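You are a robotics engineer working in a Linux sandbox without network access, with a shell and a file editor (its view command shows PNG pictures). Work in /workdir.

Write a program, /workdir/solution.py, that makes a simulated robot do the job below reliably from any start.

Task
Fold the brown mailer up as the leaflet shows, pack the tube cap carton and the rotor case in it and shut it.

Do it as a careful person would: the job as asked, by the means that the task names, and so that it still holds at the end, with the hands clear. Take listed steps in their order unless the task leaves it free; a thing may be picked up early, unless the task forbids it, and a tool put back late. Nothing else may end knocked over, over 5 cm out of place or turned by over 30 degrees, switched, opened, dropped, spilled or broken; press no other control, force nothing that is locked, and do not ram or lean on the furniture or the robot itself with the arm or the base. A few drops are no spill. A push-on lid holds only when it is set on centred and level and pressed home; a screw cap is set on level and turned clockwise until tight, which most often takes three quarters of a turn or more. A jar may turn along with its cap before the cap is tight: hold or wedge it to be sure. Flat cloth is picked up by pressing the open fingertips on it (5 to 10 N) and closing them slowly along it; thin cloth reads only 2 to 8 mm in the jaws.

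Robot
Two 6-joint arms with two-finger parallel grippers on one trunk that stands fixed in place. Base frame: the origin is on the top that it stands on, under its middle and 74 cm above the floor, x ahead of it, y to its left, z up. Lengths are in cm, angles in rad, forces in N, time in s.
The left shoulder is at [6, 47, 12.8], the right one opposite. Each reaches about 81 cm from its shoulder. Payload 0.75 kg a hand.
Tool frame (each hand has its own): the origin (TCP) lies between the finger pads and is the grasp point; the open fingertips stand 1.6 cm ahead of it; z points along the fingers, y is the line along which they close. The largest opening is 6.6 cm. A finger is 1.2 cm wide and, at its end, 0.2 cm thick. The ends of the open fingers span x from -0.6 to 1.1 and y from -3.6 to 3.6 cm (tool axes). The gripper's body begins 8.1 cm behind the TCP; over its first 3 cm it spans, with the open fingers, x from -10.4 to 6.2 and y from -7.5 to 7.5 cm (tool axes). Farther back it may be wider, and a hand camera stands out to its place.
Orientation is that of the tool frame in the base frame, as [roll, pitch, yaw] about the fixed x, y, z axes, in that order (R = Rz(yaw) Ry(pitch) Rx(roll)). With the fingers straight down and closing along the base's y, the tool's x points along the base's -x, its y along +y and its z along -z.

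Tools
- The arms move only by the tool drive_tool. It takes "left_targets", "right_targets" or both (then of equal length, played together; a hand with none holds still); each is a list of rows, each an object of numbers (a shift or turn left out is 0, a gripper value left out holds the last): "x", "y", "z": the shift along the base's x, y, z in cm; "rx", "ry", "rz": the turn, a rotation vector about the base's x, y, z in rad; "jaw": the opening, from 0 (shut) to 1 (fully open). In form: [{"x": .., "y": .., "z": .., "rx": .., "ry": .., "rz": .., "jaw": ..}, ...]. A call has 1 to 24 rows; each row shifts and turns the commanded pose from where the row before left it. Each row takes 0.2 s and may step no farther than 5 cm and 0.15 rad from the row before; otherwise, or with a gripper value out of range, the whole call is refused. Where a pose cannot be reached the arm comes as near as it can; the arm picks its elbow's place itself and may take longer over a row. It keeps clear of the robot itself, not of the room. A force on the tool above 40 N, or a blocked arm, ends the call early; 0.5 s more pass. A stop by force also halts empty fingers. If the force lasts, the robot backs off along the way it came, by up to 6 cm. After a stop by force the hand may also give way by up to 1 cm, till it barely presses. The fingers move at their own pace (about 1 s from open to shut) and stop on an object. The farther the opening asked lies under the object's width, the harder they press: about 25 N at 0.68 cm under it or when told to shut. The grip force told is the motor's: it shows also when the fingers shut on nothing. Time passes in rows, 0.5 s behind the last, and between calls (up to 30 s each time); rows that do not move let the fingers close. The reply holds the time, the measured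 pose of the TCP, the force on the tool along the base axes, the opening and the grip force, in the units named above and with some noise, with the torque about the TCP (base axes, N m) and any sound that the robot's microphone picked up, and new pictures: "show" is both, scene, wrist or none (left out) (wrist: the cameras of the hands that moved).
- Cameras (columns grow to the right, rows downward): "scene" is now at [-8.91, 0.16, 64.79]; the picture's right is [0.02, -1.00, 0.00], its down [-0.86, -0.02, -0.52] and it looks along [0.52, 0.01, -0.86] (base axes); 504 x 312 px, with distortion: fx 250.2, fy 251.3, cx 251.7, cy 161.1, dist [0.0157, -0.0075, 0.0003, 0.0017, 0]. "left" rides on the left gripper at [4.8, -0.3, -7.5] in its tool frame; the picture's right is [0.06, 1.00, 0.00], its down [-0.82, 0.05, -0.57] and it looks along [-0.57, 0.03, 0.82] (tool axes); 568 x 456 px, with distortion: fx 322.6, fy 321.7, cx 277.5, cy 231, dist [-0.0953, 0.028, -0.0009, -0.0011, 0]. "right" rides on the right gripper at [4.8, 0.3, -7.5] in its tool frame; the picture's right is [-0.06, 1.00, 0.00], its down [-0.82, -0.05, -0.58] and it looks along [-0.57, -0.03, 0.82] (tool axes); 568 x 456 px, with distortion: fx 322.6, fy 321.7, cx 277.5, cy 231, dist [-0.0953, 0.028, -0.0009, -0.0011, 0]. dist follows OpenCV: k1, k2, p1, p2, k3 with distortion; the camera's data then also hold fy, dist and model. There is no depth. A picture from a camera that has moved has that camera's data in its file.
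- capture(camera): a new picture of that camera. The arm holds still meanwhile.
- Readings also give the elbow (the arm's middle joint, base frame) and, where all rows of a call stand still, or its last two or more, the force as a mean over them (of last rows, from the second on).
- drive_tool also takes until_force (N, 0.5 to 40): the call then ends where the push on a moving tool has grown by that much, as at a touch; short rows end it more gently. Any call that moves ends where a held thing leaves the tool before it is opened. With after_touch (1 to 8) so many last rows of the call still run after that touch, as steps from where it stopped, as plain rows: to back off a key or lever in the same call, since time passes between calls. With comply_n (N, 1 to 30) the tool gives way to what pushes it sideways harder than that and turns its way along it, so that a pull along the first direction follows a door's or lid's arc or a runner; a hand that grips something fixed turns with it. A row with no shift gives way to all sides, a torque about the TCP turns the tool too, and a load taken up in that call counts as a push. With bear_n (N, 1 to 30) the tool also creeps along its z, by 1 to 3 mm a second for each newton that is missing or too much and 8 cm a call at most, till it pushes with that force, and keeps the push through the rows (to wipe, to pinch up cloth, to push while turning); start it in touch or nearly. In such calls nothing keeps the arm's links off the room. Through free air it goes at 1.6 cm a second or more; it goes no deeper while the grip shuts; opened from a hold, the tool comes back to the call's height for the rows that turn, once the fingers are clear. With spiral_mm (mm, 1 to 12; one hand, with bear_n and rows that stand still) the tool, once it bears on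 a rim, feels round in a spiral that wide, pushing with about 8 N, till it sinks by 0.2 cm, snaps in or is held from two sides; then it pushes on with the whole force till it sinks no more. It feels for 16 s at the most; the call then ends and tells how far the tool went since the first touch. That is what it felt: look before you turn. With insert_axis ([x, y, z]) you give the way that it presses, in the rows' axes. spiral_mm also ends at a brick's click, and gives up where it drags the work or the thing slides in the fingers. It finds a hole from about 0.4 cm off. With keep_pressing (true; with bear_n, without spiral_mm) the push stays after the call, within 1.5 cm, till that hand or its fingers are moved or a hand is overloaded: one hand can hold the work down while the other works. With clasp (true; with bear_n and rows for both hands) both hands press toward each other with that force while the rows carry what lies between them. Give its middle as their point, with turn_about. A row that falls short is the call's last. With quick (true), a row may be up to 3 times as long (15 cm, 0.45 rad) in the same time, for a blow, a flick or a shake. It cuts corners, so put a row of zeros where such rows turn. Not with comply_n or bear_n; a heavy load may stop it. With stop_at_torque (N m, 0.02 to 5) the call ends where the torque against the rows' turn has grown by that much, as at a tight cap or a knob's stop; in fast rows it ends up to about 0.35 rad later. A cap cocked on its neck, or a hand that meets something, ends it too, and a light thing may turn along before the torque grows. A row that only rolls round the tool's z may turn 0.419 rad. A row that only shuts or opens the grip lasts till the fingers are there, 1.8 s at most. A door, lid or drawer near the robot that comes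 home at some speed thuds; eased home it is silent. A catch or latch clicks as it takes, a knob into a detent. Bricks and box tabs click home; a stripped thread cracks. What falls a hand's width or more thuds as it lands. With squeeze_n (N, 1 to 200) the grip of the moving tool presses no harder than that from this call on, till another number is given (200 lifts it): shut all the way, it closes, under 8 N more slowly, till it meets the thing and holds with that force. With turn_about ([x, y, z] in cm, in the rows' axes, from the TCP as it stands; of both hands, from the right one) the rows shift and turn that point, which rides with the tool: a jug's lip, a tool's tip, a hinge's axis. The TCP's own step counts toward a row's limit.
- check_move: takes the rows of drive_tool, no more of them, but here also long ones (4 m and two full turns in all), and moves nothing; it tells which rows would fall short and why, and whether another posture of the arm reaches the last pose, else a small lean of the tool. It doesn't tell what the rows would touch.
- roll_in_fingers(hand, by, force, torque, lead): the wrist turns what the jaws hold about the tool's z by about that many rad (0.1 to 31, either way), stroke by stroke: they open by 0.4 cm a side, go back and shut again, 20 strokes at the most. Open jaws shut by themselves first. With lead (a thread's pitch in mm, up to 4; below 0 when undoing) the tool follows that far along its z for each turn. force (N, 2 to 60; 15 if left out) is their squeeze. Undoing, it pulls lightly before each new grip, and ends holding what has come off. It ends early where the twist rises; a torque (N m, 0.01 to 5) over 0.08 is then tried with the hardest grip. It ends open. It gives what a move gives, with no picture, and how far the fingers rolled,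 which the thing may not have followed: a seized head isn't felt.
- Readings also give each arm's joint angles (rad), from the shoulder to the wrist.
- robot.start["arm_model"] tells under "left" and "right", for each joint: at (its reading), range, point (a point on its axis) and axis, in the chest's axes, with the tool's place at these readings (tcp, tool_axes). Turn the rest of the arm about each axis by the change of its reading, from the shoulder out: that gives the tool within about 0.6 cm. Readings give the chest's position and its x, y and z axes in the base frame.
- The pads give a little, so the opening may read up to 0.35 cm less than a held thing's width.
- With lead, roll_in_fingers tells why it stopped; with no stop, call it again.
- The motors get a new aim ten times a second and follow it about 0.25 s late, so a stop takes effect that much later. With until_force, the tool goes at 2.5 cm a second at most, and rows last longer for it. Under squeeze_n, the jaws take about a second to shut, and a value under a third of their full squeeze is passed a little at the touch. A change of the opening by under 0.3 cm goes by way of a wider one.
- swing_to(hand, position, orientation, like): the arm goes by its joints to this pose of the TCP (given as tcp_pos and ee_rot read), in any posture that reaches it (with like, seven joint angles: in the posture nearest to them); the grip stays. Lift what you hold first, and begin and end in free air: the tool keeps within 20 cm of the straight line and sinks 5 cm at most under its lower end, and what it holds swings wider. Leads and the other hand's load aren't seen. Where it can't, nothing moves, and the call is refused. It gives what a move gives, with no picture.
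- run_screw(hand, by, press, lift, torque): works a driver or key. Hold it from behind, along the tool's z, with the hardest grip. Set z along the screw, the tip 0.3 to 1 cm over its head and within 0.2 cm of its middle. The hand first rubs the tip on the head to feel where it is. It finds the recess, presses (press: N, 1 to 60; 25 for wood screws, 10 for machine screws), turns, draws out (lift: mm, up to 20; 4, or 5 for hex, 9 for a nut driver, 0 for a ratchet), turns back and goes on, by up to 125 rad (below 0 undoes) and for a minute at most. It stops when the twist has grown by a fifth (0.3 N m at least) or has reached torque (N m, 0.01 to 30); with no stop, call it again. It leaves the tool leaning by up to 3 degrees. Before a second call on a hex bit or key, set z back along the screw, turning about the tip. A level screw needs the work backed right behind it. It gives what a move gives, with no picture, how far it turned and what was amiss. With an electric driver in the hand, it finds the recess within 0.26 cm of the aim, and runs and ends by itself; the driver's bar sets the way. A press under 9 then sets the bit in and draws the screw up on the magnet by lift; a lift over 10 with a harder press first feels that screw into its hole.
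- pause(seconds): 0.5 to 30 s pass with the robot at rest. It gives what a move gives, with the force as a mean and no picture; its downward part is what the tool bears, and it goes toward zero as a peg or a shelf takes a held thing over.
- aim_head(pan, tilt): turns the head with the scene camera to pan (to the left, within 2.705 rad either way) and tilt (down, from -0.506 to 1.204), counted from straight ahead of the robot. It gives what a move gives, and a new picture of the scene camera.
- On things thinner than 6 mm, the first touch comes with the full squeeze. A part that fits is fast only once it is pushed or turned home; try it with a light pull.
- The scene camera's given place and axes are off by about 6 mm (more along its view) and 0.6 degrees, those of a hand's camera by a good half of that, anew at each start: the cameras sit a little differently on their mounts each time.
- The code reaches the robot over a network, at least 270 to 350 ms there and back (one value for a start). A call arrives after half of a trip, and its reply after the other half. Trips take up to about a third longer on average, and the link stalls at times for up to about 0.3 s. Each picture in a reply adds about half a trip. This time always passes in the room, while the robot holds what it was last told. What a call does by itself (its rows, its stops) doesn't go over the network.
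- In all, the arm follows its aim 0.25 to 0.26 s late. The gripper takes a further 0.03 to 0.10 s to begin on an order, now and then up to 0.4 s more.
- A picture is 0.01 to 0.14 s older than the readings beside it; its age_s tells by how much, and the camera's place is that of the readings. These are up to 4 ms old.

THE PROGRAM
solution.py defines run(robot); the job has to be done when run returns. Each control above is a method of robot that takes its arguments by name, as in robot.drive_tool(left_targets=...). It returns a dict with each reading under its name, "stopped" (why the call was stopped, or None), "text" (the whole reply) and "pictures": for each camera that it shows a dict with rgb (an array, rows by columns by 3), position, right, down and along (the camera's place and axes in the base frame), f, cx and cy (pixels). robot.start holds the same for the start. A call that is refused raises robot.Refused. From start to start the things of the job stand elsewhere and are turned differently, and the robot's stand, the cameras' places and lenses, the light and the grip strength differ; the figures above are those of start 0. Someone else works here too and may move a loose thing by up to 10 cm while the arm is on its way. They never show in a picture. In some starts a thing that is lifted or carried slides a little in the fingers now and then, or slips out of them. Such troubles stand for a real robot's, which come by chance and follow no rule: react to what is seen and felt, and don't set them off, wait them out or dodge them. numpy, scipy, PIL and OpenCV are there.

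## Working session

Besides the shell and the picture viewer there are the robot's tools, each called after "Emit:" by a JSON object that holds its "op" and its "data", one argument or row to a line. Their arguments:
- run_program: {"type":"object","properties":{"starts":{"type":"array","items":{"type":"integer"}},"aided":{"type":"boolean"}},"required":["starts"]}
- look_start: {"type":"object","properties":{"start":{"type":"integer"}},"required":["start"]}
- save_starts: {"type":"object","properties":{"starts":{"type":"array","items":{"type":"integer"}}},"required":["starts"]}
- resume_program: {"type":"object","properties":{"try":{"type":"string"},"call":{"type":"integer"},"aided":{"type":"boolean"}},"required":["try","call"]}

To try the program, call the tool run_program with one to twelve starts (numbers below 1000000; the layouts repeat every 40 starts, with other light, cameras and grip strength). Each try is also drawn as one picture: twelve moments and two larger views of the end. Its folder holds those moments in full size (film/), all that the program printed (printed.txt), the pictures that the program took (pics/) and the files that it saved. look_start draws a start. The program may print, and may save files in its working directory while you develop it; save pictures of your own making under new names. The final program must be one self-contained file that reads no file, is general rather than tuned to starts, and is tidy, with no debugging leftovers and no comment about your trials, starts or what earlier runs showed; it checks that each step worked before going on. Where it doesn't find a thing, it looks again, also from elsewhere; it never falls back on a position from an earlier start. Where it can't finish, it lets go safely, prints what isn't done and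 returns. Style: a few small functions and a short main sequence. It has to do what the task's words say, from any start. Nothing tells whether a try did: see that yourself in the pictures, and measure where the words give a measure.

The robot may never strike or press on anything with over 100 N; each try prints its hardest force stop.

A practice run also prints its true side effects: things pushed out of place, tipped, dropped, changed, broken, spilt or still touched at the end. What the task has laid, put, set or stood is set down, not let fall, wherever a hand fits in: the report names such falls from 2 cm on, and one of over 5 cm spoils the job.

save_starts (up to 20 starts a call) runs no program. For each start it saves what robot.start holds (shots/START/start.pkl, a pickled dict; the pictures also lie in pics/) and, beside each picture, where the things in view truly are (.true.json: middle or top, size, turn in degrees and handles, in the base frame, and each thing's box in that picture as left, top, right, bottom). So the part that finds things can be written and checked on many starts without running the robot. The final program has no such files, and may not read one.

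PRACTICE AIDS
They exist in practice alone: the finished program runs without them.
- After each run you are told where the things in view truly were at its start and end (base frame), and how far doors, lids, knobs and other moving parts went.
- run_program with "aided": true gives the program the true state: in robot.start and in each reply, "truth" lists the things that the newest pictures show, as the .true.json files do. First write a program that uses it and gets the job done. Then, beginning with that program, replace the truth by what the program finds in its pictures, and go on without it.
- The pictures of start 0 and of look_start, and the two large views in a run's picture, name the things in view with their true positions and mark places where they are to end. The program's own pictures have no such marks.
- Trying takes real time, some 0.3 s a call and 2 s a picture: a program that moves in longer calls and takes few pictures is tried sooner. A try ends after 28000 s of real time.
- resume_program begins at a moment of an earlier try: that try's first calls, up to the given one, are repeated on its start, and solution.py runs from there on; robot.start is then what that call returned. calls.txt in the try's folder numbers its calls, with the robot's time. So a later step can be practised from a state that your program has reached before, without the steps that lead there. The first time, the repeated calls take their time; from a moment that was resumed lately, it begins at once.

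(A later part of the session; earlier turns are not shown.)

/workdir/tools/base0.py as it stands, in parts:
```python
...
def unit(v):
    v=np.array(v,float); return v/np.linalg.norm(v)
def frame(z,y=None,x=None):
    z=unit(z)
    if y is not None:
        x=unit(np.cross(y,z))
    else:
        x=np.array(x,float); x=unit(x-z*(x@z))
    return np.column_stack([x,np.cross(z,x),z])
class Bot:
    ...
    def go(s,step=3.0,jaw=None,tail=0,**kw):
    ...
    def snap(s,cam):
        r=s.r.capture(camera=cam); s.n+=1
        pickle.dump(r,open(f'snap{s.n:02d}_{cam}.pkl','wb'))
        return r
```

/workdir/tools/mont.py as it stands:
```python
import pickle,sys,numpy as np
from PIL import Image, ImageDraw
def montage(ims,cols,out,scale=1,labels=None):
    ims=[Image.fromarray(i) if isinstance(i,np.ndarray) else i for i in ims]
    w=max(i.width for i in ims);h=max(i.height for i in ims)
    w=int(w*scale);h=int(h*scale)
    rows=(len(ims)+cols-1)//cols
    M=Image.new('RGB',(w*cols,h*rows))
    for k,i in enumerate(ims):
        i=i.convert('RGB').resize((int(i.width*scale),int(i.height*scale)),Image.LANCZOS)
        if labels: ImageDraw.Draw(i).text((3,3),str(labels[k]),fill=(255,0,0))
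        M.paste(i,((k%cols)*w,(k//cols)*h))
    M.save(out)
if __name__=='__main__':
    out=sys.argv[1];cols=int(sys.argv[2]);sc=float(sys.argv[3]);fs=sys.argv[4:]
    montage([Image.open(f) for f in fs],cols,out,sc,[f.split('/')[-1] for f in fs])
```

View /workdir/v/a.png

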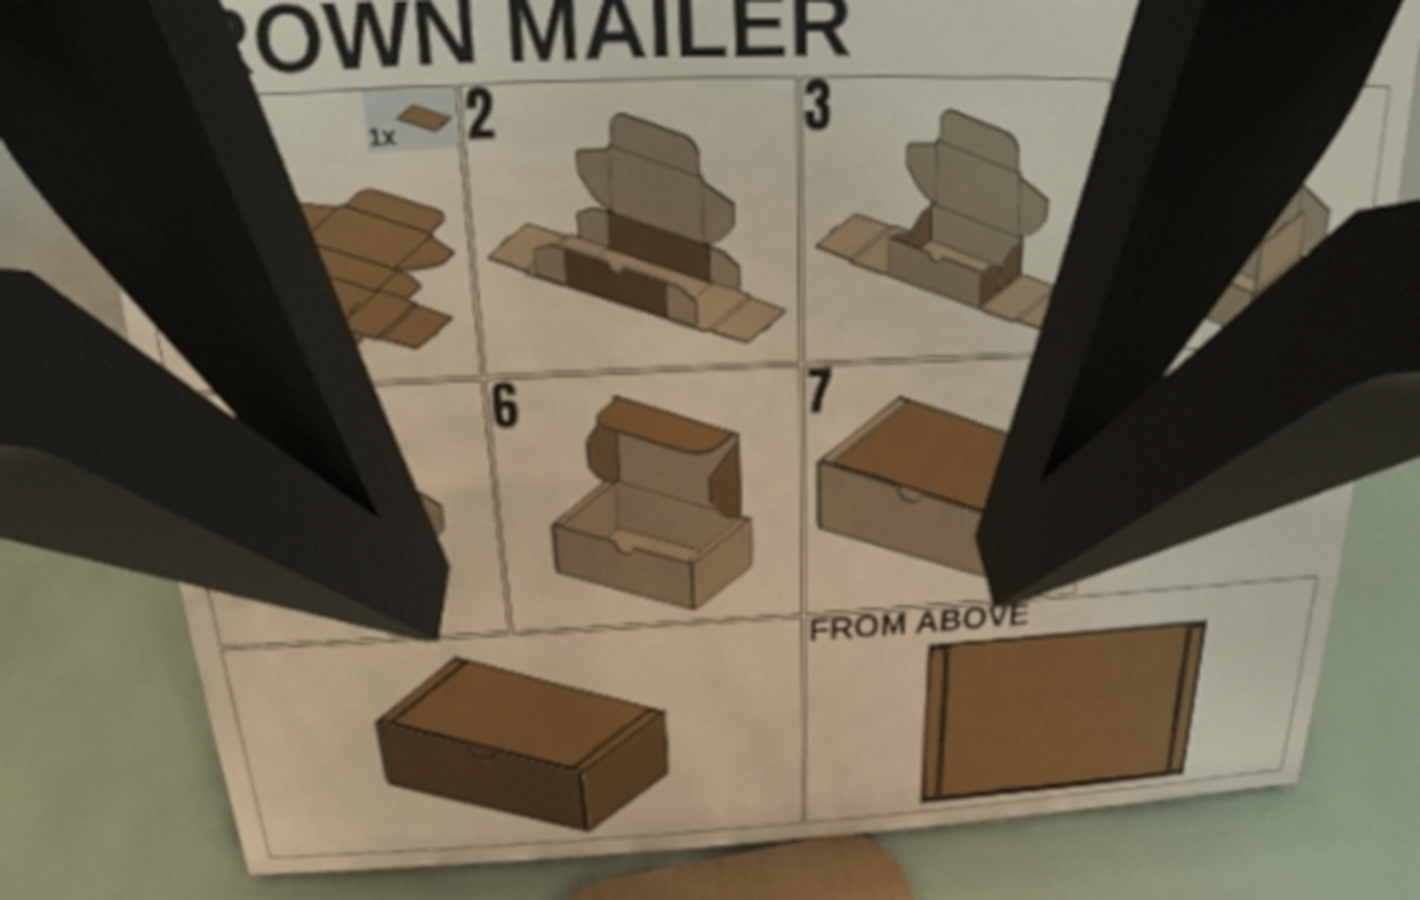

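View /workdir/v/b.png

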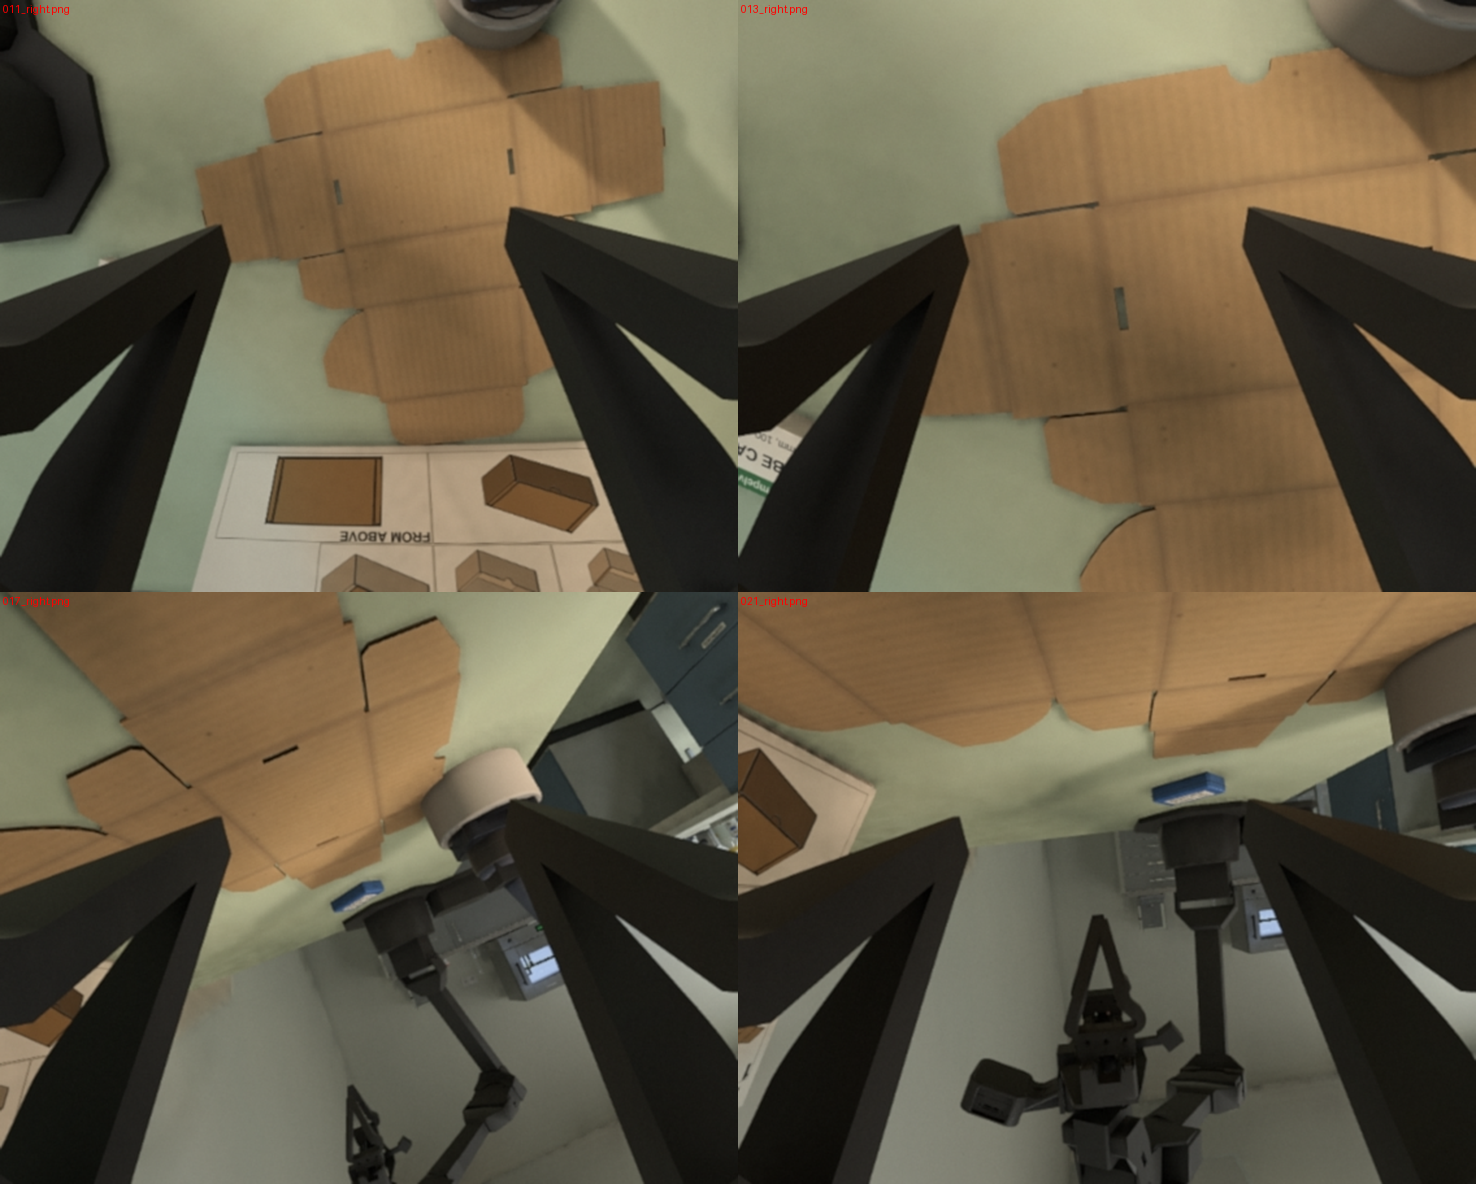

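View /workdir/runs/004_start23/film.png

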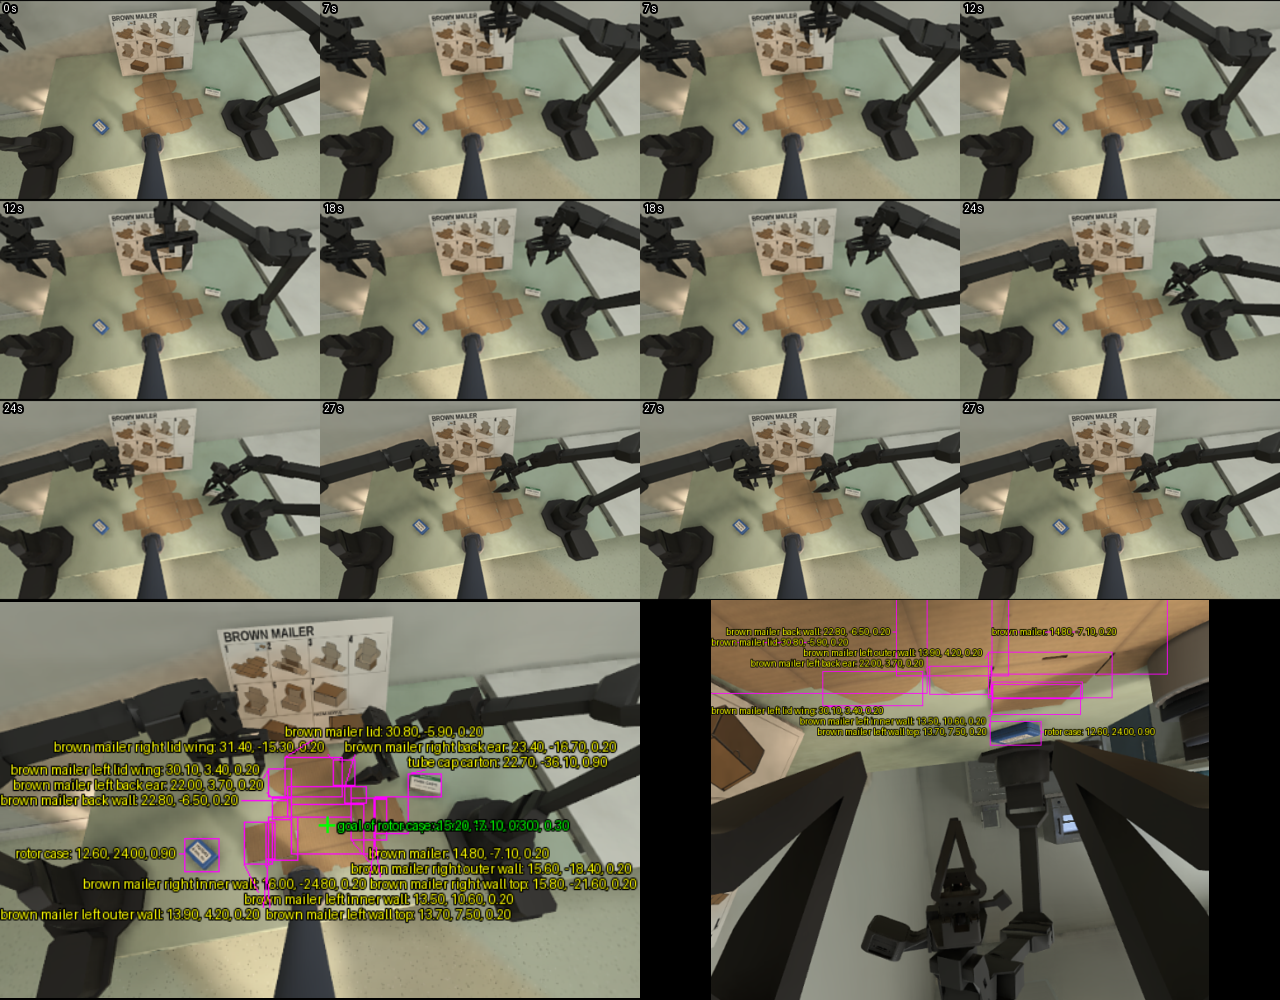

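```bash
cd /workdir; cat >> tools/base0.py <<'E'
DOWN=frame([0,0,-1],y=[0,1,0])
def look(cam_pos,target,up):
    a=unit(np.array(target,float)-cam_pos); d=-np.array(up,float); d=unit(d-a*(d@a))
    C=np.column_stack([np.cross(d,a),d,a])
    Ct=np.array([[0,1,0],[-.82,0,-.57],[-.57,0,.82]]).T
    R=Rot.from_matrix(C@Ct.T).as_matrix()
    return np.array(cam_pos)-R@[4.8,0,-7.5],R
def tr(r):
    T={t['name'].replace('brown mailer','').strip() or 'base':t for t in r['truth']}
    m=T.get('base')
    s=f"base {m['centre']} yaw {m['yaw']} tilt {m['tilt']} " if m else ''
    print('  TRUTH',s,{''.join(w[0] for w in k.split()):round(t['now']) for k,t in sorted(T.items()) if 'now' in t})
    return T
E
cat tools/base0.py - > solution.py <<'E'
def run(robot):
    b=Bot(robot)
    t0=time.time()
    tr(robot.start)
    b.go(left=([25,32,22],DOWN),right=look([20,3,32],[18,3,0],[-1,0,0]))
    b.snap('right')
    b.go(right=look([12,-6,24],[10,-6,0],[-1,0,0]));b.snap('right')
    b.go(right=look([26,-8,20],[26,-8,0],[-1,0,0]));b.snap('right')
    b.go(right=([25,-25,15],DOWN))
    # views of the left gripper
    b.go(left=([25,12,4],DOWN))
    b.go(right=look([25,-12,14],[25,12,6],[0,0,-1]));b.snap('right')
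    b.go(left=([25,12,4],frame([0,0,-1],y=[1,0,0])));b.snap('right')
    b.go(left=([25,12,4],None),jaw=0,tail=5);b.snap('right')
    b.go(right=([25,-25,15],DOWN))
    b.go(left=([23.5,4,4],DOWN))
    r=b.go(left=([23.5,4,0],DOWN),step=0.3,until_force=5); print(r['text'])
    r=robot.drive_tool(left_targets=[{'x':0}]*3); print(r['text'])
    r=robot.drive_tool(left_targets=[{'z':-0.25}]*2+[{'x':0}]*3); print(r['text'])
    r=robot.drive_tool(left_targets=[{'z':-0.25}]*2+[{'x':0}]*3); print(r['text'])
    r=robot.drive_tool(left_targets=[{'x':0.5}]*8,show='both'); print(r['text']);tr(r)
    r=robot.drive_tool(left_targets=[{'y':-0.5}]*8,show='both'); print(r['text']);tr(r)
    r=robot.drive_tool(left_targets=[{'z':0.5}]*8,show='both'); print(r['text']);tr(r)
    print(time.time()-t0)
E
```

```text
(no output)
```

Emit:
{"op": "run_program", "data": {
  "starts": [28],
  "aided": true
}}

```text
start 28: the program ran to its end; ended at 45 s after 23 calls; force stops 0; side effects: none; picture: runs/005_start28/film.png
truly, at the start (base frame, cm): brown mailer middle [23.5, 3.9, 0.2], turned 88.0 degrees; tube cap carton middle [4.7, 26.7, 0.9], turned -76.0 degrees; brown mailer inside top [23.1, 3.9, 0.3], turned 88.0 degrees; rotor case middle [9.9, -25.0, 0.9], turned -32.0 degrees; brown mailer left front ear middle [31.1, -6.6, 0.2], turned to -0.0 degrees (shut 90.0, open 0.0); brown mailer left outer wall middle [23.1, -7.4, 0.2], turned to -0.0 degrees (shut 90.0, open 0.0); brown mailer left wall top middle [23.0, -10.7, 0.2], turned to -0.0 degrees (shut 90.0, open 0.0); brown mailer left inner wall middle [22.9, -13.9, 0.2], turned to -0.0 degrees (shut 90.0, open 0.0); brown mailer front wall middle [31.5, 3.6, 0.2], turned to 0.0 degrees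 (shut 90.0, open 0.0); brown mailer left back ear middle [15.2, -6.1, 0.2], turned to 0.0 degrees (shut 90.0, open 0.0); brown mailer right front ear middle [31.7, 13.9, 0.2], turned to -0.0 degrees (shut 90.0, open 0.0); brown mailer back wall middle [15.3, 4.1, 0.2], turned to -0.0 degrees (shut 90.0, open 0.0); brown mailer right wall top middle [23.9, 18.4, 0.2], turned to -0.0 degrees (shut 90.0, open 0.0); brown mailer right outer wall middle [23.8, 15.2, 0.2], turned to -0.0 degrees (shut 90.0, open 0.0); brown mailer right inner wall middle [24.0, 21.6, 0.2], turned to -0.0 degrees (shut 90.0, open 0.0); brown mailer left lid wing middle [7.1, -5.0, 0.2], turned to 0.0 degrees (shut 90.0, open 0.0)
truly, at the end (base frame, cm): brown mailer middle [27.6, 0.2, 0.2], turned 89.0 degrees; tube cap carton middle [4.7, 26.7, 0.9], turned -76.0 degrees; brown mailer inside top [27.2, 0.2, 0.3], turned 89.0 degrees; rotor case middle [9.9, -25.0, 0.9], turned -32.0 degrees; brown mailer front wall middle [35.7, 0.0, 0.2], turned to 0.1 degrees (shut 90.0, open 0.0); brown mailer back wall middle [19.5, 0.4, 0.2], turned to 0.0 degrees (shut 90.0, open 0.0); brown mailer left outer wall middle [27.4, -11.1, 0.2], turned to 0.1 degrees (shut 90.0, open 0.0); brown mailer left front ear middle [35.4, -10.2, 0.2], turned to 0.0 degrees (shut 90.0, open 0.0); brown mailer left back ear middle [19.5, -9.9, 0.2], turned to 0.0 degrees (shut 90.0, open 0.0); brown mailer right outer wall middle [27.8, 11.5, 0.2], turned to 0.0 degrees (shut 90.0, open 0.0); brown mailer left wall top middle [27.3, -14.4, 0.2], turned to -0.0 degrees (shut 90.0, open 0.0); brown mailer right front ear middle [35.8, 10.3, 0.2], turned to 0.0 degrees (shut 90.0, open 0.0); brown mailer right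 back ear middle [19.9, 10.6, 0.2], turned to 0.0 degrees (shut 90.0, open 0.0); brown mailer right wall top middle [27.9, 14.8, 0.2], turned to 0.0 degrees (shut 90.0, open 0.0); brown mailer left inner wall middle [27.3, -17.6, 0.2], turned to -0.0 degrees (shut 90.0, open 0.0); brown mailer lid middle [11.6, 0.5, 0.2], turned to 0.0 degrees (shut 90.0, open 0.0)
truly, parts that move: brown mailer left front ear turns from 90 (shut) to 0 (open) degrees: -0 at the start, -0 to -0 on the way, 0 at the end; brown mailer left outer wall turns from 90 (shut) to 0 (open) degrees: -0 at the start, -0 to 0.1 on the way, 0.1 at the end; brown mailer left wall top turns from 90 (shut) to 0 (open) degrees: -0 at the start, -0 to -0 on the way, -0 at the end; brown mailer left inner wall turns from 90 (shut) to 0 (open) degrees: -0 at the start, -0 to -0 on the way, -0 at the end; brown mailer front wall turns from 90 (shut) to 0 (open) degrees: 0 at the start, 0 to 0.1 on the way, 0.1 at the end; brown mailer left back ear turns from 90 (shut) to 0 (open) degrees: 0 at the start, 0 to 0 on the way, 0 at the end; brown mailer right front ear turns from 90 (shut) to 0 (open) degrees: -0 at the start, -0 to -0 on the way, 0 at the end; brown mailer back wall turns from 90 (shut) to 0 (open) degrees: -0 at the start, -0 to -0 on the way, 0 at the end
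1, -0.2]
right_ft_torque: [0.03, -0.08, 0.04]
right_grip_width: 6.6
right_gripper_force: 0.0
right_joint angles: [0.833, -0.258, 0.0, 2.135, -0.106, 1.178, 0.862]
right_elbow: [4.69, -48.39, 43.28]
left joints allow a turn about the tool's z of: [4.189, -1.92]
chest position: [-0.01, 0.0, 12.79]
chest axes: [[1.0, 0.0, 0.0001], [0.0, 1.0, 0.0], [-0.0001, 0.0, 1.0]]
head pan, tilt: [0.293, 1.18]
  TRUTH base [26.1, 3.2, 0.2] yaw 89.0 tilt 0  {'bw': 0, 'fw': 0, 'lbe': 0, 'lfe': 0, 'liw': 0, 'low': 0, 'lwt': 0, 'l': 0, 'rbe': 0, 'rfe': 0, 'row': 0, 'rwt': 0}
t: 42.2
left_tcp_pos: [28.83, -1.98, 2.01]
left_ee_rot: [-3.136, 0.007, -3.138]
left_contact_force: [-2.6, 9.4, 9.7]
left_ft_torque: [-0.07, -0.01, 0.01]
left_grip_width: 0.0
left_gripper_force: 25.4
left_joint angles: [1.136, 0.764, 0.0, 1.087, -0.003, 1.281, 1.141]
left_elbow: [16.6, 24.3, 30.27]
right_tcp_pos: [26.64, -27.28, 14.51]
right_ee_rot: [-3.14, 0.133, -3.135]
right_contact_force: [-0.7, -0.7, -0.3]
right_ft_torque: [0.03, -0.02, 0.01]
right_grip_width: 6.6
right_gripper_force: 0.0
right_joint angles: [0.833, -0.258, 0.0, 2.135, -0.106, 1.178, 0.862]
right_elbow: [4.69, -48.39, 43.28]
left joints allow a turn about the tool's z of: [4.189, -1.92]
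chest position: [-0.01, 0.0, 12.79]
chest axes: [[1.0, 0.0, 0.0001], [0.0, 1.0, 0.0], [-0.0001, 0.0, 1.0]]
head pan, tilt: [0.293, 1.18]
  TRUTH base [27.6, 0.2, 0.2] yaw 89.0 tilt 0  {'bw': 0, 'fw': 0, 'lbe': 0, 'lfe': 0, 'liw': 0, 'low': 0, 'lwt': 0, 'l': 0, 'rbe': 0, 'rfe': 0, 'row': 0, 'rwt': 0}
t: 44.9
left_tcp_pos: [28.32, -1.84, 3.58]
left_ee_rot: [3.107, -0.01, 3.14]
left_contact_force: [1.3, -1.4, -2.9]
left_ft_torque: [-0.1, -0.1, 0.0]
left_grip_width: 0.0
left_gripper_force: 25.3
left_joint angles: [1.143, 0.77, 0.0, 1.026, -0.003, 1.382, 1.141]
left_elbow: [16.39, 24.1, 30.19]
right_tcp_pos: [26.64, -27.29, 14.51]
right_ee_rot: [-3.14, 0.133, -3.135]
right_contact_force: [0.0, 0.6, -0.2]
right_ft_torque: [0.03, -0.06, 0.0]
right_grip_width: 6.6
right_gripper_force: 0.0
right_joint angles: [0.833, -0.258, 0.0, 2.135, -0.106, 1.18, 0.862]
right_elbow: [4.69, -48.39, 43.28]
left joints allow a turn about the tool's z of: [4.189, -1.92]
chest position: [-0.01, 0.0, 12.79]
chest axes: [[1.0, 0.0, 0.0], [0.0, 1.0, 0.0], [0.0, 0.0, 1.0]]
head pan, tilt: [0.293, 1.18]
  TRUTH base [27.6, 0.2, 0.2] yaw 89.0 tilt 0  {'bw': 0, 'fw': 0, 'lbe': 0, 'lfe': 0, 'liw': 0, 'low': 0, 'lwt': 0, 'l': 0, 'rbe': 0, 'rfe': 0, 'row': 0, 'rwt': 0}
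70.25551128387451
```

```bash
cd /workdir/runs/005_start28; grep -v -E '^(right_|chest|head|left_elbow|left_joint|left_grip|left_ft|left joints)' printed.txt | cut -c1-260; cd pics; python3 /workdir/tools/mont.py /workdir/v/a.png 3 1.1 $(ls *right.png | sed -n '2,7p')
```

```text
  TRUTH base [23.5, 3.9, 0.2] yaw 88.0 tilt 0  {'bw': 0, 'fw': 0, 'lbe': 0, 'lfe': 0, 'liw': 0, 'llw': 0, 'low': 0, 'lwt': 0, 'rfe': 0, 'riw': 0, 'row': 0, 'rwt': 0}
left cmd [25. 32. 22.] err [ 0.95 -2.56  0.91] [0.09 0.   0.21] F [1.9, -3.1, 2.2] t 1.7
right cmd [19.11  3.   23.14] err [ 2.02 -1.98 -0.43] [-0.03 -8.47 -0.8 ] F [-3.2, -3.3, -0.2] t 1.7
right cmd [10.92 -6.   15.16] err [ 1.93 -2.15 -0.83] [-0.97 -8.45 -0.68] F [2.9, 5.5, -0.6] t 4.2
right cmd [25.66 -8.   11.1 ] err [ 1.52 -2.3  -0.21] [-0.07 -7.87 -0.65] F [-4.5, -5.1, -0.3] t 6.6
right cmd [ 25. -25.  15.] err [ 1.82 -1.93 -0.28] [ 0.23 -7.1   0.33] F [2.3, 4.1, 0.6] t 9.1
left cmd [25. 12.  4.] err [ 0.67 -1.85  0.84] [ 0.32 -0.11  0.09] F [-1.3, 3.5, 0.6] t 11.7
right cmd [25.   -3.67 10.86] err [ 1.41 -2.52 -0.62] [7.53 0.95 0.91] F [-3.7, -2.9, 0.6] t 14.9
left cmd [25. 12.  4.] err [ 0.63 -2.01  0.76] [ 0.17  1.12 -0.1 ] F [-2.3, 3.4, 0.1] t 18.6
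left cmd [25. 12.  4.] err [ 0.7  -1.98  0.78] [ 0.06  1.12 -0.1 ] F [-1.0, 2.2, -0.1] t 21.8
right cmd [ 25. -25.  15.] err [ 1.57 -2.27 -0.67] [-0.17 -7.51  0.48] F [0.7, 0.0, -3.7] t 25.5
left cmd [23.5  4.   4. ] err [ 0.85 -1.99  0.62] [ 0.32 -0.17 -0.21] F [-2.0, 5.4, -0.2] t 28.7
STOP stopped in row 13 (left hand): the force on the tool changed by as much as was asked; the commanded pose now lies on the row's line, as far along as the tool got
left cmd [23.5  4.   0. ] err [ 0.93 -2.31  2.02] [-0.21 -0.4  -0.09] F [-0.4, -1.0, 0.8] t 32.0
t: 32.0
left_tcp_pos: [24.43, 1.69, 2.02]
left_ee_rot: [-3.138, 0.007, 3.14]
left_contact_force: [-0.4, -1.0, 0.8]
stopped in row 13 (left hand): the force on the tool changed by as much as was asked; the commanded pose now lies on the row's line, as far along as the tool got
t: 33.5
left_tcp_pos: [24.35, 1.85, 2.02]
left_ee_rot: [3.137, 0.003, 3.14]
left_contact_force: [0.0, -0.4, -0.6]
left_mean force: [0.38, -1.27, 0.41]
t: 35.3
left_tcp_pos: [24.35, 1.84, 2.01]
left_ee_rot: [3.137, 0.003, 3.14]
left_contact_force: [-1.5, 2.3, 2.4]
left_mean force: [-0.63, 2.12, 2.91]
t: 37.1
left_tcp_pos: [24.42, 1.73, 2.0]
left_ee_rot: [-3.14, 0.007, 3.14]
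left_contact_force: [-0.4, 1.7, 9.8]
left_mean force: [-0.84, 2.31, 10.7]
t: 39.5
left_tcp_pos: [27.24, 1.18, 2.0]
left_ee_rot: [-3.131, 0.002, 3.121]
left_contact_force: [-4.7, 5.1, 7.3]
  TRUTH base [26.1, 3.2, 0.2] yaw 89.0 tilt 0  {'bw': 0, 'fw': 0, 'lbe': 0, 'lfe': 0, 'liw': 0, 'low': 0, 'lwt': 0, 'l': 0, 'rbe': 0, 'rfe': 0, 'row': 0, 'rwt': 0}
t: 42.2
left_tcp_pos: [28.83, -1.98, 2.01]
left_ee_rot: [-3.136, 0.007, -3.138]
left_contact_force: [-2.6, 9.4, 9.7]
  TRUTH base [27.6, 0.2, 0.2] yaw 89.0 tilt 0  {'bw': 0, 'fw': 0, 'lbe': 0, 'lfe': 0, 'liw': 0, 'low': 0, 'lwt': 0, 'l': 0, 'rbe': 0, 'rfe': 0, 'row': 0, 'rwt': 0}
t: 44.9
left_tcp_pos: [28.32, -1.84, 3.58]
left_ee_rot: [3.107, -0.01, 3.14]
left_contact_force: [1.3, -1.4, -2.9]
  TRUTH base [27.6, 0.2, 0.2] yaw 89.0 tilt 0  {'bw': 0, 'fw': 0, 'lbe': 0, 'lfe': 0, 'liw': 0, 'low': 0, 'lwt': 0, 'l': 0, 'rbe': 0, 'rfe': 0, 'row': 0, 'rwt': 0}
70.25551128387451
```

View /workdir/v/a.png

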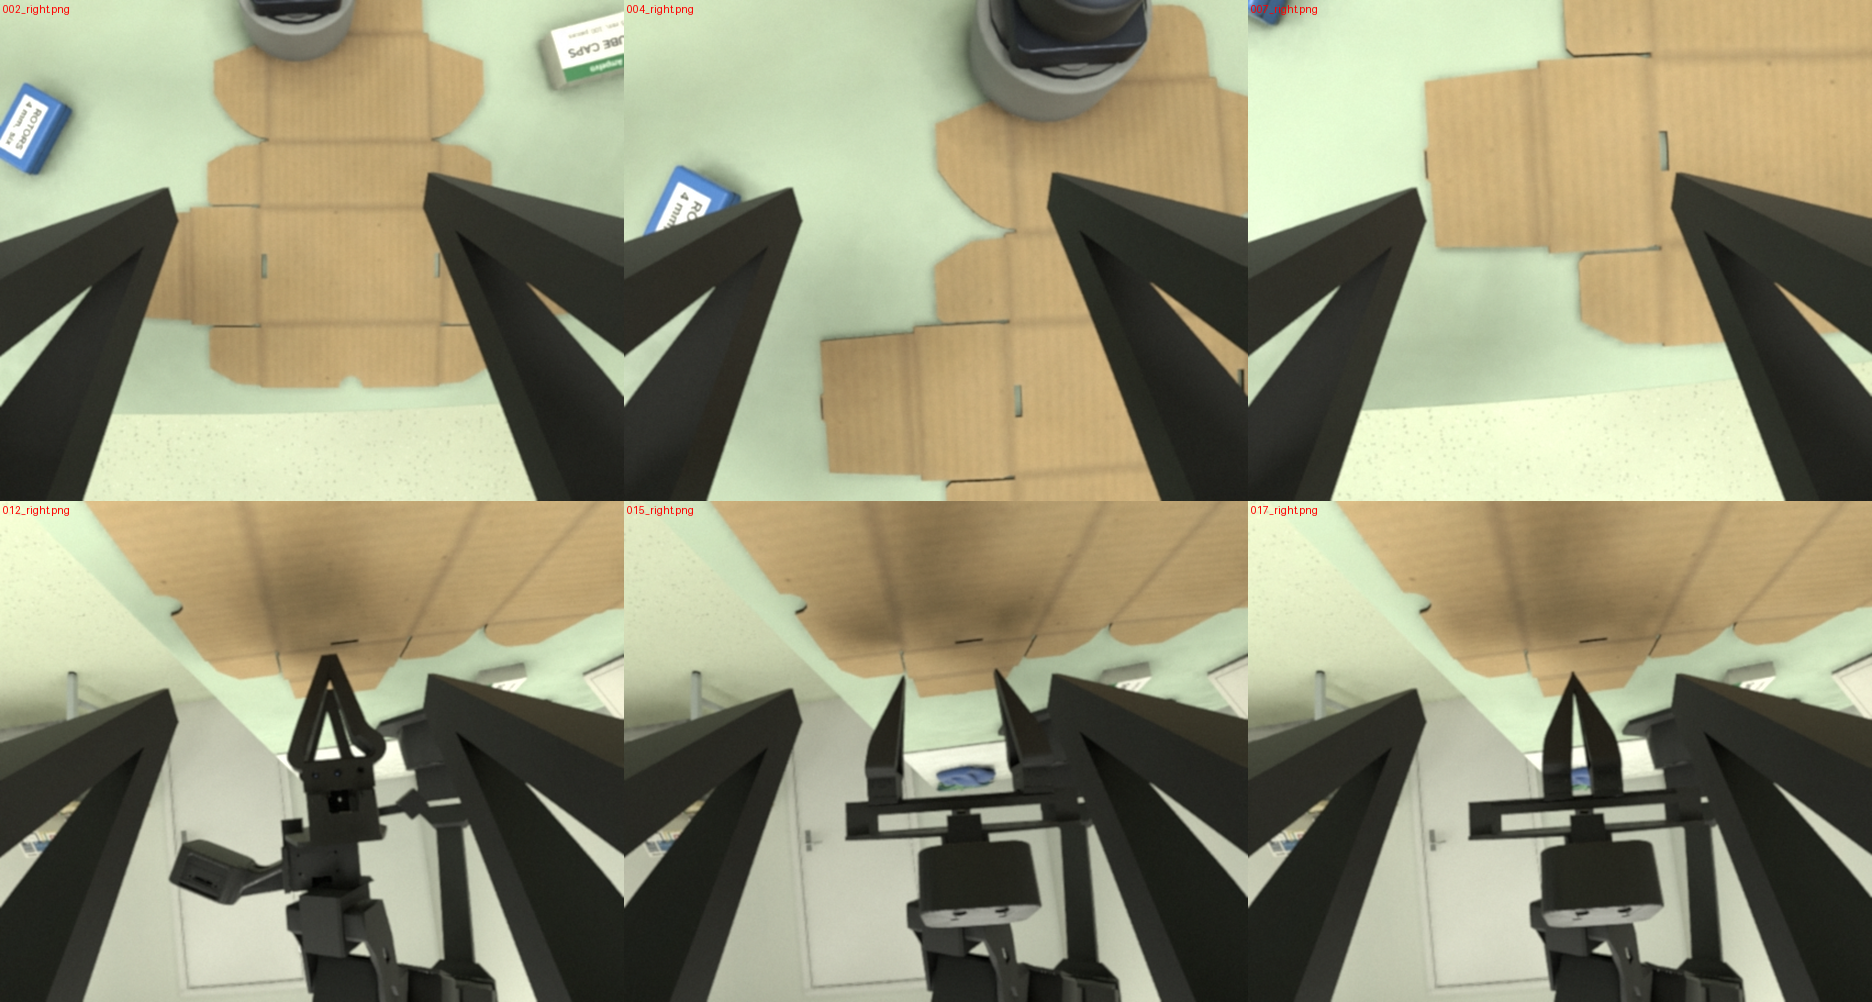

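```bash
cd /workdir; cat > tools/base0.py <<'E'
import numpy as np, pickle, time, re
from scipy.spatial.transform import Rotation as Rot
np.set_printoptions(precision=2,suppress=True,linewidth=200)
LOG=open('log.txt','w')
def log(*a): print(*a,file=LOG,flush=True)
def unit(v):
    v=np.array(v,float); return v/np.linalg.norm(v)
def frame(z,y=None,x=None):
    z=unit(z)
    if y is not None:
        x=unit(np.cross(y,z))
    else:
        x=np.array(x,float); x=unit(x-z*(x@z))
    return np.column_stack([x,np.cross(z,x),z])
DOWN=frame([0,0,-1],y=[0,1,0])
def rot(ax,deg): return Rot.from_rotvec(unit(ax)*np.radians(deg)).as_matrix()
def extra(r):
    return ' | '.join(l for l in r['text'].split('\n') if not re.match(r'(t:|left_|right_|chest|head pan|left joints|right joints)',l))
class Bot:
    def __init__(s,robot):
        s.r=robot; s.last=robot.start; s.cmd={}; s.n=0
        if 'left_tcp_pos' not in s.last: s.last=robot.pause(seconds=0.5)
        for h in ('left','right'): s.cmd[h]=s.pose(h)
    def pose(s,h):
        return np.array(s.last[h+'_tcp_pos'],float),Rot.from_euler('xyz',s.last[h+'_ee_rot']).as_matrix()
    def path(s,step=3.0,jaw=None,tail=0,turn=0.14,**kw):
        goals={h:kw.pop(h) for h in ('left','right') if h in kw}
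        rows={h:[] for h in goals}; poses={h:[s.cmd[h]] for h in goals}
        for k in range(len(next(iter(goals.values())))):
            n=1;D={}
            for h in goals:
                p,R=goals[h][k]; p0,R0=poses[h][-1]
                if R is None: R=R0
                dp=np.array(p)-p0; dr=Rot.from_matrix(R@R0.T).as_rotvec(); D[h]=(dp,dr)
                n=max(n,int(np.ceil(np.linalg.norm(dp)/step)),int(np.ceil(np.linalg.norm(dr)/turn)))
            for h,(dp,dr) in D.items():
                for i in range(n):
                    rows[h].append(dict(zip(('x','y','z','rx','ry','rz'),map(float,np.r_[dp,dr]/n))))
                    p0,R0=poses[h][-1]; poses[h].append((p0+dp/n,Rot.from_rotvec(dr/n).as_matrix()@R0))
        for h in rows:
            rows[h]+=[{'x':0} for _ in range(tail)]; poses[h]+=[poses[h][-1]]*tail
            if jaw is not None: rows[h][0]['jaw']=jaw
        n=len(rows[h]); msg=''
        for i in range(0,n,24):
            s.last=s.r.drive_tool(**{h+'_targets':rows[h][i:i+24] for h in rows},**kw)
            msg+=extra(s.last)
            if s.last['stopped'] or 'short' in msg:
                for h in goals: s.cmd[h]=s.pose(h)
                break
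            for h in goals: s.cmd[h]=poses[h][min(i+24,n)]
        for h in goals:
            p,R=s.pose(h);q,Q=poses[h][-1]
            log(f"{s.last['t']:.0f} {h[0]} to",q,'err',p-q,np.degrees(Rot.from_matrix(R@Q.T).as_rotvec()).round(0),'F',s.last[h+'_contact_force'],'w',s.last[h+'_grip_width'],msg[:300])
        if s.last.get('pictures'): s.keep(s.last)
        return s.last
    def go(s,**kw):
        for h in ('left','right'):
            if h in kw: kw[h]=[kw[h]]
        return s.path(**kw)
    def by(s,h,d,**kw):
        return s.go(**{h:(s.cmd[h][0]+d,None)},**kw)
    def keep(s,r):
        s.n+=1
        pickle.dump(r,open(f'snap{s.n:02d}.pkl','wb'))
        if 'truth' in r: tr(r,s.n)
    def snap(s,cam):
        r=s.r.capture(camera=cam); s.keep(r)
        return r
def look(cam_pos,target,up):
    a=unit(np.array(target,float)-cam_pos); d=-np.array(up,float); d=unit(d-a*(d@a))
    C=np.column_stack([np.cross(d,a),d,a])
    Ct=np.array([[0,1,0],[-.82,0,-.57],[-.57,0,.82]]).T
    R=Rot.from_matrix(C@Ct.T).as_matrix()
    return np.array(cam_pos)-R@[4.8,0,-7.5],R
def tr(r,n=0):
    T={t['name'].replace('brown mailer','').strip() or 'base':t for t in r['truth']}
    m=T.get('base')
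    s=f"base {m['centre']} yaw {m['yaw']} tilt {m['tilt']} " if m else ''
    log(f'  TRUTH#{n}',s,' '.join(''.join(w[0] for w in k.split())+f"={t['now']:.0f}" for k,t in sorted(T.items()) if 'now' in t and abs(t['now'])>0.5))
    return T
def mailer(r):
    m=[t for t in r['truth'] if t['name']=='brown mailer'][0]
    R=rot([0,0,1],m['yaw']-90); c=np.array(m['centre'])*[1,1,0]
    return c,R
E
cat tools/base0.py - > solution.py <<'E'
def run(robot):
    b=Bot(robot)
    c,M=mailer(robot.start)
    W=lambda p:c+M@np.array(p,float)
    # left holds the base
    Rl=M@frame([0,-0.5,-1],y=[1,0,0])
    b.go(right=([28,-22,20],DOWN))
    b.go(left=(W([0,4,12]),Rl),jaw=0.5)
    b.go(left=(W([0,4,3.5]),Rl))
    b.go(left=(W([0,4,0.5]),Rl),step=0.4)
    # right: chisel under the side flap
    a=np.radians(40)
    Rr=M@frame([0,np.cos(a),-np.sin(a)],y=[0,np.sin(a),np.cos(a)])
    tip=np.array([0.25,-3.4,1.6])
    T=lambda p,R=Rr:(W(p)-R@tip,R)
    b.go(right=T([0,-23,8]))
    b.go(right=T([0,-23,1.5]))
    b.go(right=T([0,-23,-0.5]),step=0.4,show='wrist')
    for v in (-21.5,-20.5,-19.5,-18.5):
        b.go(right=T([0,v,-0.5]),step=0.3,show='wrist')
    for z in (0.2,0.8,1.5):
        b.go(right=T([0,-18.5,z]),step=0.3,show='both')
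E
```

```text
(no output)
```

Emit:
{"op": "run_program", "data": {
  "starts": [28],
  "aided": true
}}

```text
start 28: the program ran to its end; ended at 27 s after 14 calls; force stops 0; side effects: mailer is still touched; picture: runs/006_start28/film.png
truly, at the start (base frame, cm): brown mailer middle [23.5, 3.9, 0.2], turned 88.0 degrees; tube cap carton middle [4.7, 26.7, 0.9], turned -76.0 degrees; brown mailer inside top [23.1, 3.9, 0.3], turned 88.0 degrees; rotor case middle [9.9, -25.0, 0.9], turned -32.0 degrees; brown mailer left front ear middle [31.1, -6.6, 0.2], turned to -0.0 degrees (shut 90.0, open 0.0); brown mailer left outer wall middle [23.1, -7.4, 0.2], turned to -0.0 degrees (shut 90.0, open 0.0); brown mailer left wall top middle [23.0, -10.7, 0.2], turned to -0.0 degrees (shut 90.0, open 0.0); brown mailer left inner wall middle [22.9, -13.9, 0.2], turned to -0.0 degrees (shut 90.0, open 0.0); brown mailer front wall middle [31.5, 3.6, 0.2], turned to 0.0 degrees (shut 90.0, open 0.0); brown mailer left back ear middle [15.2, -6.1, 0.2], turned to 0.0 degrees (shut 90.0, open 0.0); brown mailer right front ear middle [31.7, 13.9, 0.2], turned to -0.0 degrees (shut 90.0, open 0.0); brown mailer back wall middle [15.3, 4.1, 0.2], turned to -0.0 degrees (shut 90.0, open 0.0); brown mailer right wall top middle [23.9, 18.4, 0.2], turned to -0.0 degrees (shut 90.0, open 0.0); brown mailer right outer wall middle [23.8, 15.2, 0.2], turned to -0.0 degrees (shut 90.0, open 0.0); brown mailer right inner wall middle [24.0, 21.6, 0.2], turned to -0.0 degrees (shut 90.0, open 0.0); brown mailer left lid wing middle [7.1, -5.0, 0.2], turned to 0.0 degrees (shut 90.0, open 0.0)
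truly, at the end (base frame, cm): brown mailer middle [23.7, 3.3, 0.2], turned 88.0 degrees; tube cap carton middle [4.7, 26.7, 0.9], turned -76.0 degrees; brown mailer inside top [23.3, 3.3, 0.3], turned 88.0 degrees; rotor case middle [9.9, -25.0, 0.9], turned -32.0 degrees; brown mailer left inner wall middle [23.1, -14.4, 0.2], turned to -0.0 degrees (shut 90.0, open 0.0); brown mailer left wall top middle [23.2, -11.3, 0.2], turned to -0.0 degrees (shut 90.0, open 0.0); brown mailer right outer wall middle [24.1, 14.6, 0.2], turned to 0.0 degrees (shut 90.0, open 0.0); brown mailer left outer wall middle [23.3, -8.0, 0.2], turned to 0.2 degrees (shut 90.0, open 0.0); brown mailer front wall middle [31.7, 3.1, 0.2], turned to 0.1 degrees (shut 90.0, open 0.0); brown mailer right front ear middle [32.0, 13.3, 0.2], turned to 0.0 degrees (shut 90.0, open 0.0); brown mailer back wall middle [15.6, 3.6, 0.2], turned to 0.0 degrees (shut 90.0, open 0.0); brown mailer right back ear middle [16.1, 13.8, 0.2], turned to 0.0 degrees (shut 90.0, open 0.0); brown mailer right wall top middle [24.2, 17.9, 0.2], turned to -0.0 degrees (shut 90.0, open 0.0); brown mailer left front ear middle [31.3, -7.2, 0.2], turned to 0.0 degrees (shut 90.0, open 0.0); brown mailer left back ear middle [15.4, -6.6, 0.2], turned to 0.1 degrees (shut 90.0, open 0.0); brown mailer right inner wall middle [24.3, 21.1, 0.2], turned to -0.0 degrees (shut 90.0, open 0.0)
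truly, parts that move: brown mailer left front ear turns from 90 (shut) to 0 (open) degrees: -0 at the start, -0 to -0 on the way, 0 at the end; brown mailer left outer wall turns from 90 (shut) to 0 (open) degrees: -0 at the start, -0 to 0.2 on the way, 0.2 at the end; brown mailer left wall top turns from 90 (shut) to 0 (open) degrees: -0 at the start, -0 to -0 on the way, -0 at the end; brown mailer left inner wall turns from 90 (shut) to 0 (open) degrees: -0 at the start, -0 to -0 on the way, -0 at the end; brown mailer front wall turns from 90 (shut) to 0 (open) degrees: 0 at the start, 0 to 0.1 on the way, 0.1 at the end; brown mailer left back ear turns from 90 (shut) to 0 (open) degrees: 0 at the start, 0 to 0.1 on the way, 0.1 at the end; brown mailer right front ear turns from 90 (shut) to 0 (open) degrees: -0 at the start, -0 to -0 on the way, 0 at the end; brown mailer back wall turns from 90 (shut) to 0 (open) degrees: -0 at the start, -0 to -0 on the way, 0 at the end
```

```bash
cd /workdir; cat > tools/last.sh <<'E'
#!/bin/bash
# usage: last.sh [glob] [cols] [scale]
d=$(ls -d /workdir/runs/* | tail -1); echo $d; cut -c1-330 $d/log.txt | tail -${N:-60}
if [ -n "$1" ]; then cd $d/pics; python3 /workdir/tools/mont.py /workdir/v/a.png ${2:-4} ${3:-0.7} $(ls $1 | grep -v ^000 | tail -${K:-16}); fi
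E
chmod +x tools/last.sh; tools/last.sh '*.png' 4 0.8
```

```text
/workdir/runs/006_start28
2 r to [ 28. -22.  20.] err [0.11 0.16 0.07] [0. 0. 0.] F [4.3, 4.0, 1.6] w 6.6 
5 l to [23.64  7.9  12.  ] err [0.05 0.19 0.39] [ 0.  1. -0.] F [0.2, -0.9, 1.6] w 3.3 
6 l to [23.64  7.9   3.5 ] err [-0.04  0.14  0.64] [-0.  1. -0.] F [-0.2, -0.8, 2.5] w 3.3 
9 l to [23.64  7.9   0.5 ] err [ 0.15 -0.3   1.65] [-2.  0. -0.] F [-1.7, 5.5, 18.5] w 3.25 
11 r to [ 22.98 -18.14  11.63] err [-0.04  0.06  0.76] [ 0. -1.  0.] F [0.3, -0.4, 3.1] w 6.6 
12 r to [ 22.98 -18.14   5.13] err [-0.03 -0.    0.73] [ 1. -0. -0.] F [1.5, 0.2, 2.7] w 6.6 
14 r to [ 22.98 -18.14   3.13] err [ 0.06 -0.    0.72] [ 1. -0. -1.] F [1.2, 0.5, 2.6] w 6.6 
  TRUTH#1 base [23.7, 3.4, 0.2] yaw 88.0 tilt 0  
17 r to [ 23.03 -16.64   3.13] err [-0.28 -0.36  0.42] [ 0. -0. -0.] F [-1.5, -2.8, 1.8] w 6.6 
  TRUTH#2 base [23.7, 3.3, 0.2] yaw 88.0 tilt 0  
18 r to [ 23.07 -15.64   3.13] err [-0.29 -0.44  0.34] [ 0.  0. -1.] F [-1.5, -3.3, 1.8] w 6.6 
  TRUTH#3 base [23.7, 3.3, 0.2] yaw 88.0 tilt 0  
20 r to [ 23.1  -14.64   3.13] err [-0.22 -0.41  0.42] [ 0. -0. -0.] F [-2.0, -3.0, 2.2] w 6.6 
  TRUTH#4 base [23.7, 3.3, 0.2] yaw 88.0 tilt 0  
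22 r to [ 23.14 -13.64   3.13] err [-0.24 -0.31  0.4 ] [ 0. -0. -0.] F [-1.8, -2.8, 1.6] w 6.6 
  TRUTH#5 base [23.7, 3.3, 0.2] yaw 88.0 tilt 0  
24 r to [ 23.14 -13.64   3.83] err [-0.33 -0.42 -0.25] [-0.  1. -1.] F [-0.1, -1.2, -4.2] w 6.6 
  TRUTH#6 base [23.7, 3.3, 0.2] yaw 88.0 tilt 0  
25 r to [ 23.14 -13.64   4.43] err [-0.35 -0.42 -0.27] [-0.  1. -1.] F [-0.3, -1.2, -4.4] w 6.6 
  TRUTH#7 base [23.7, 3.3, 0.2] yaw 88.0 tilt 0  
27 r to [ 23.14 -13.64   5.13] err [-0.45 -0.43 -0.25] [-0.  1. -0.] F [0.9, -0.4, -3.2] w 6.6 
  TRUTH#8 base [23.7, 3.3, 0.2] yaw 88.0 tilt 0  
```

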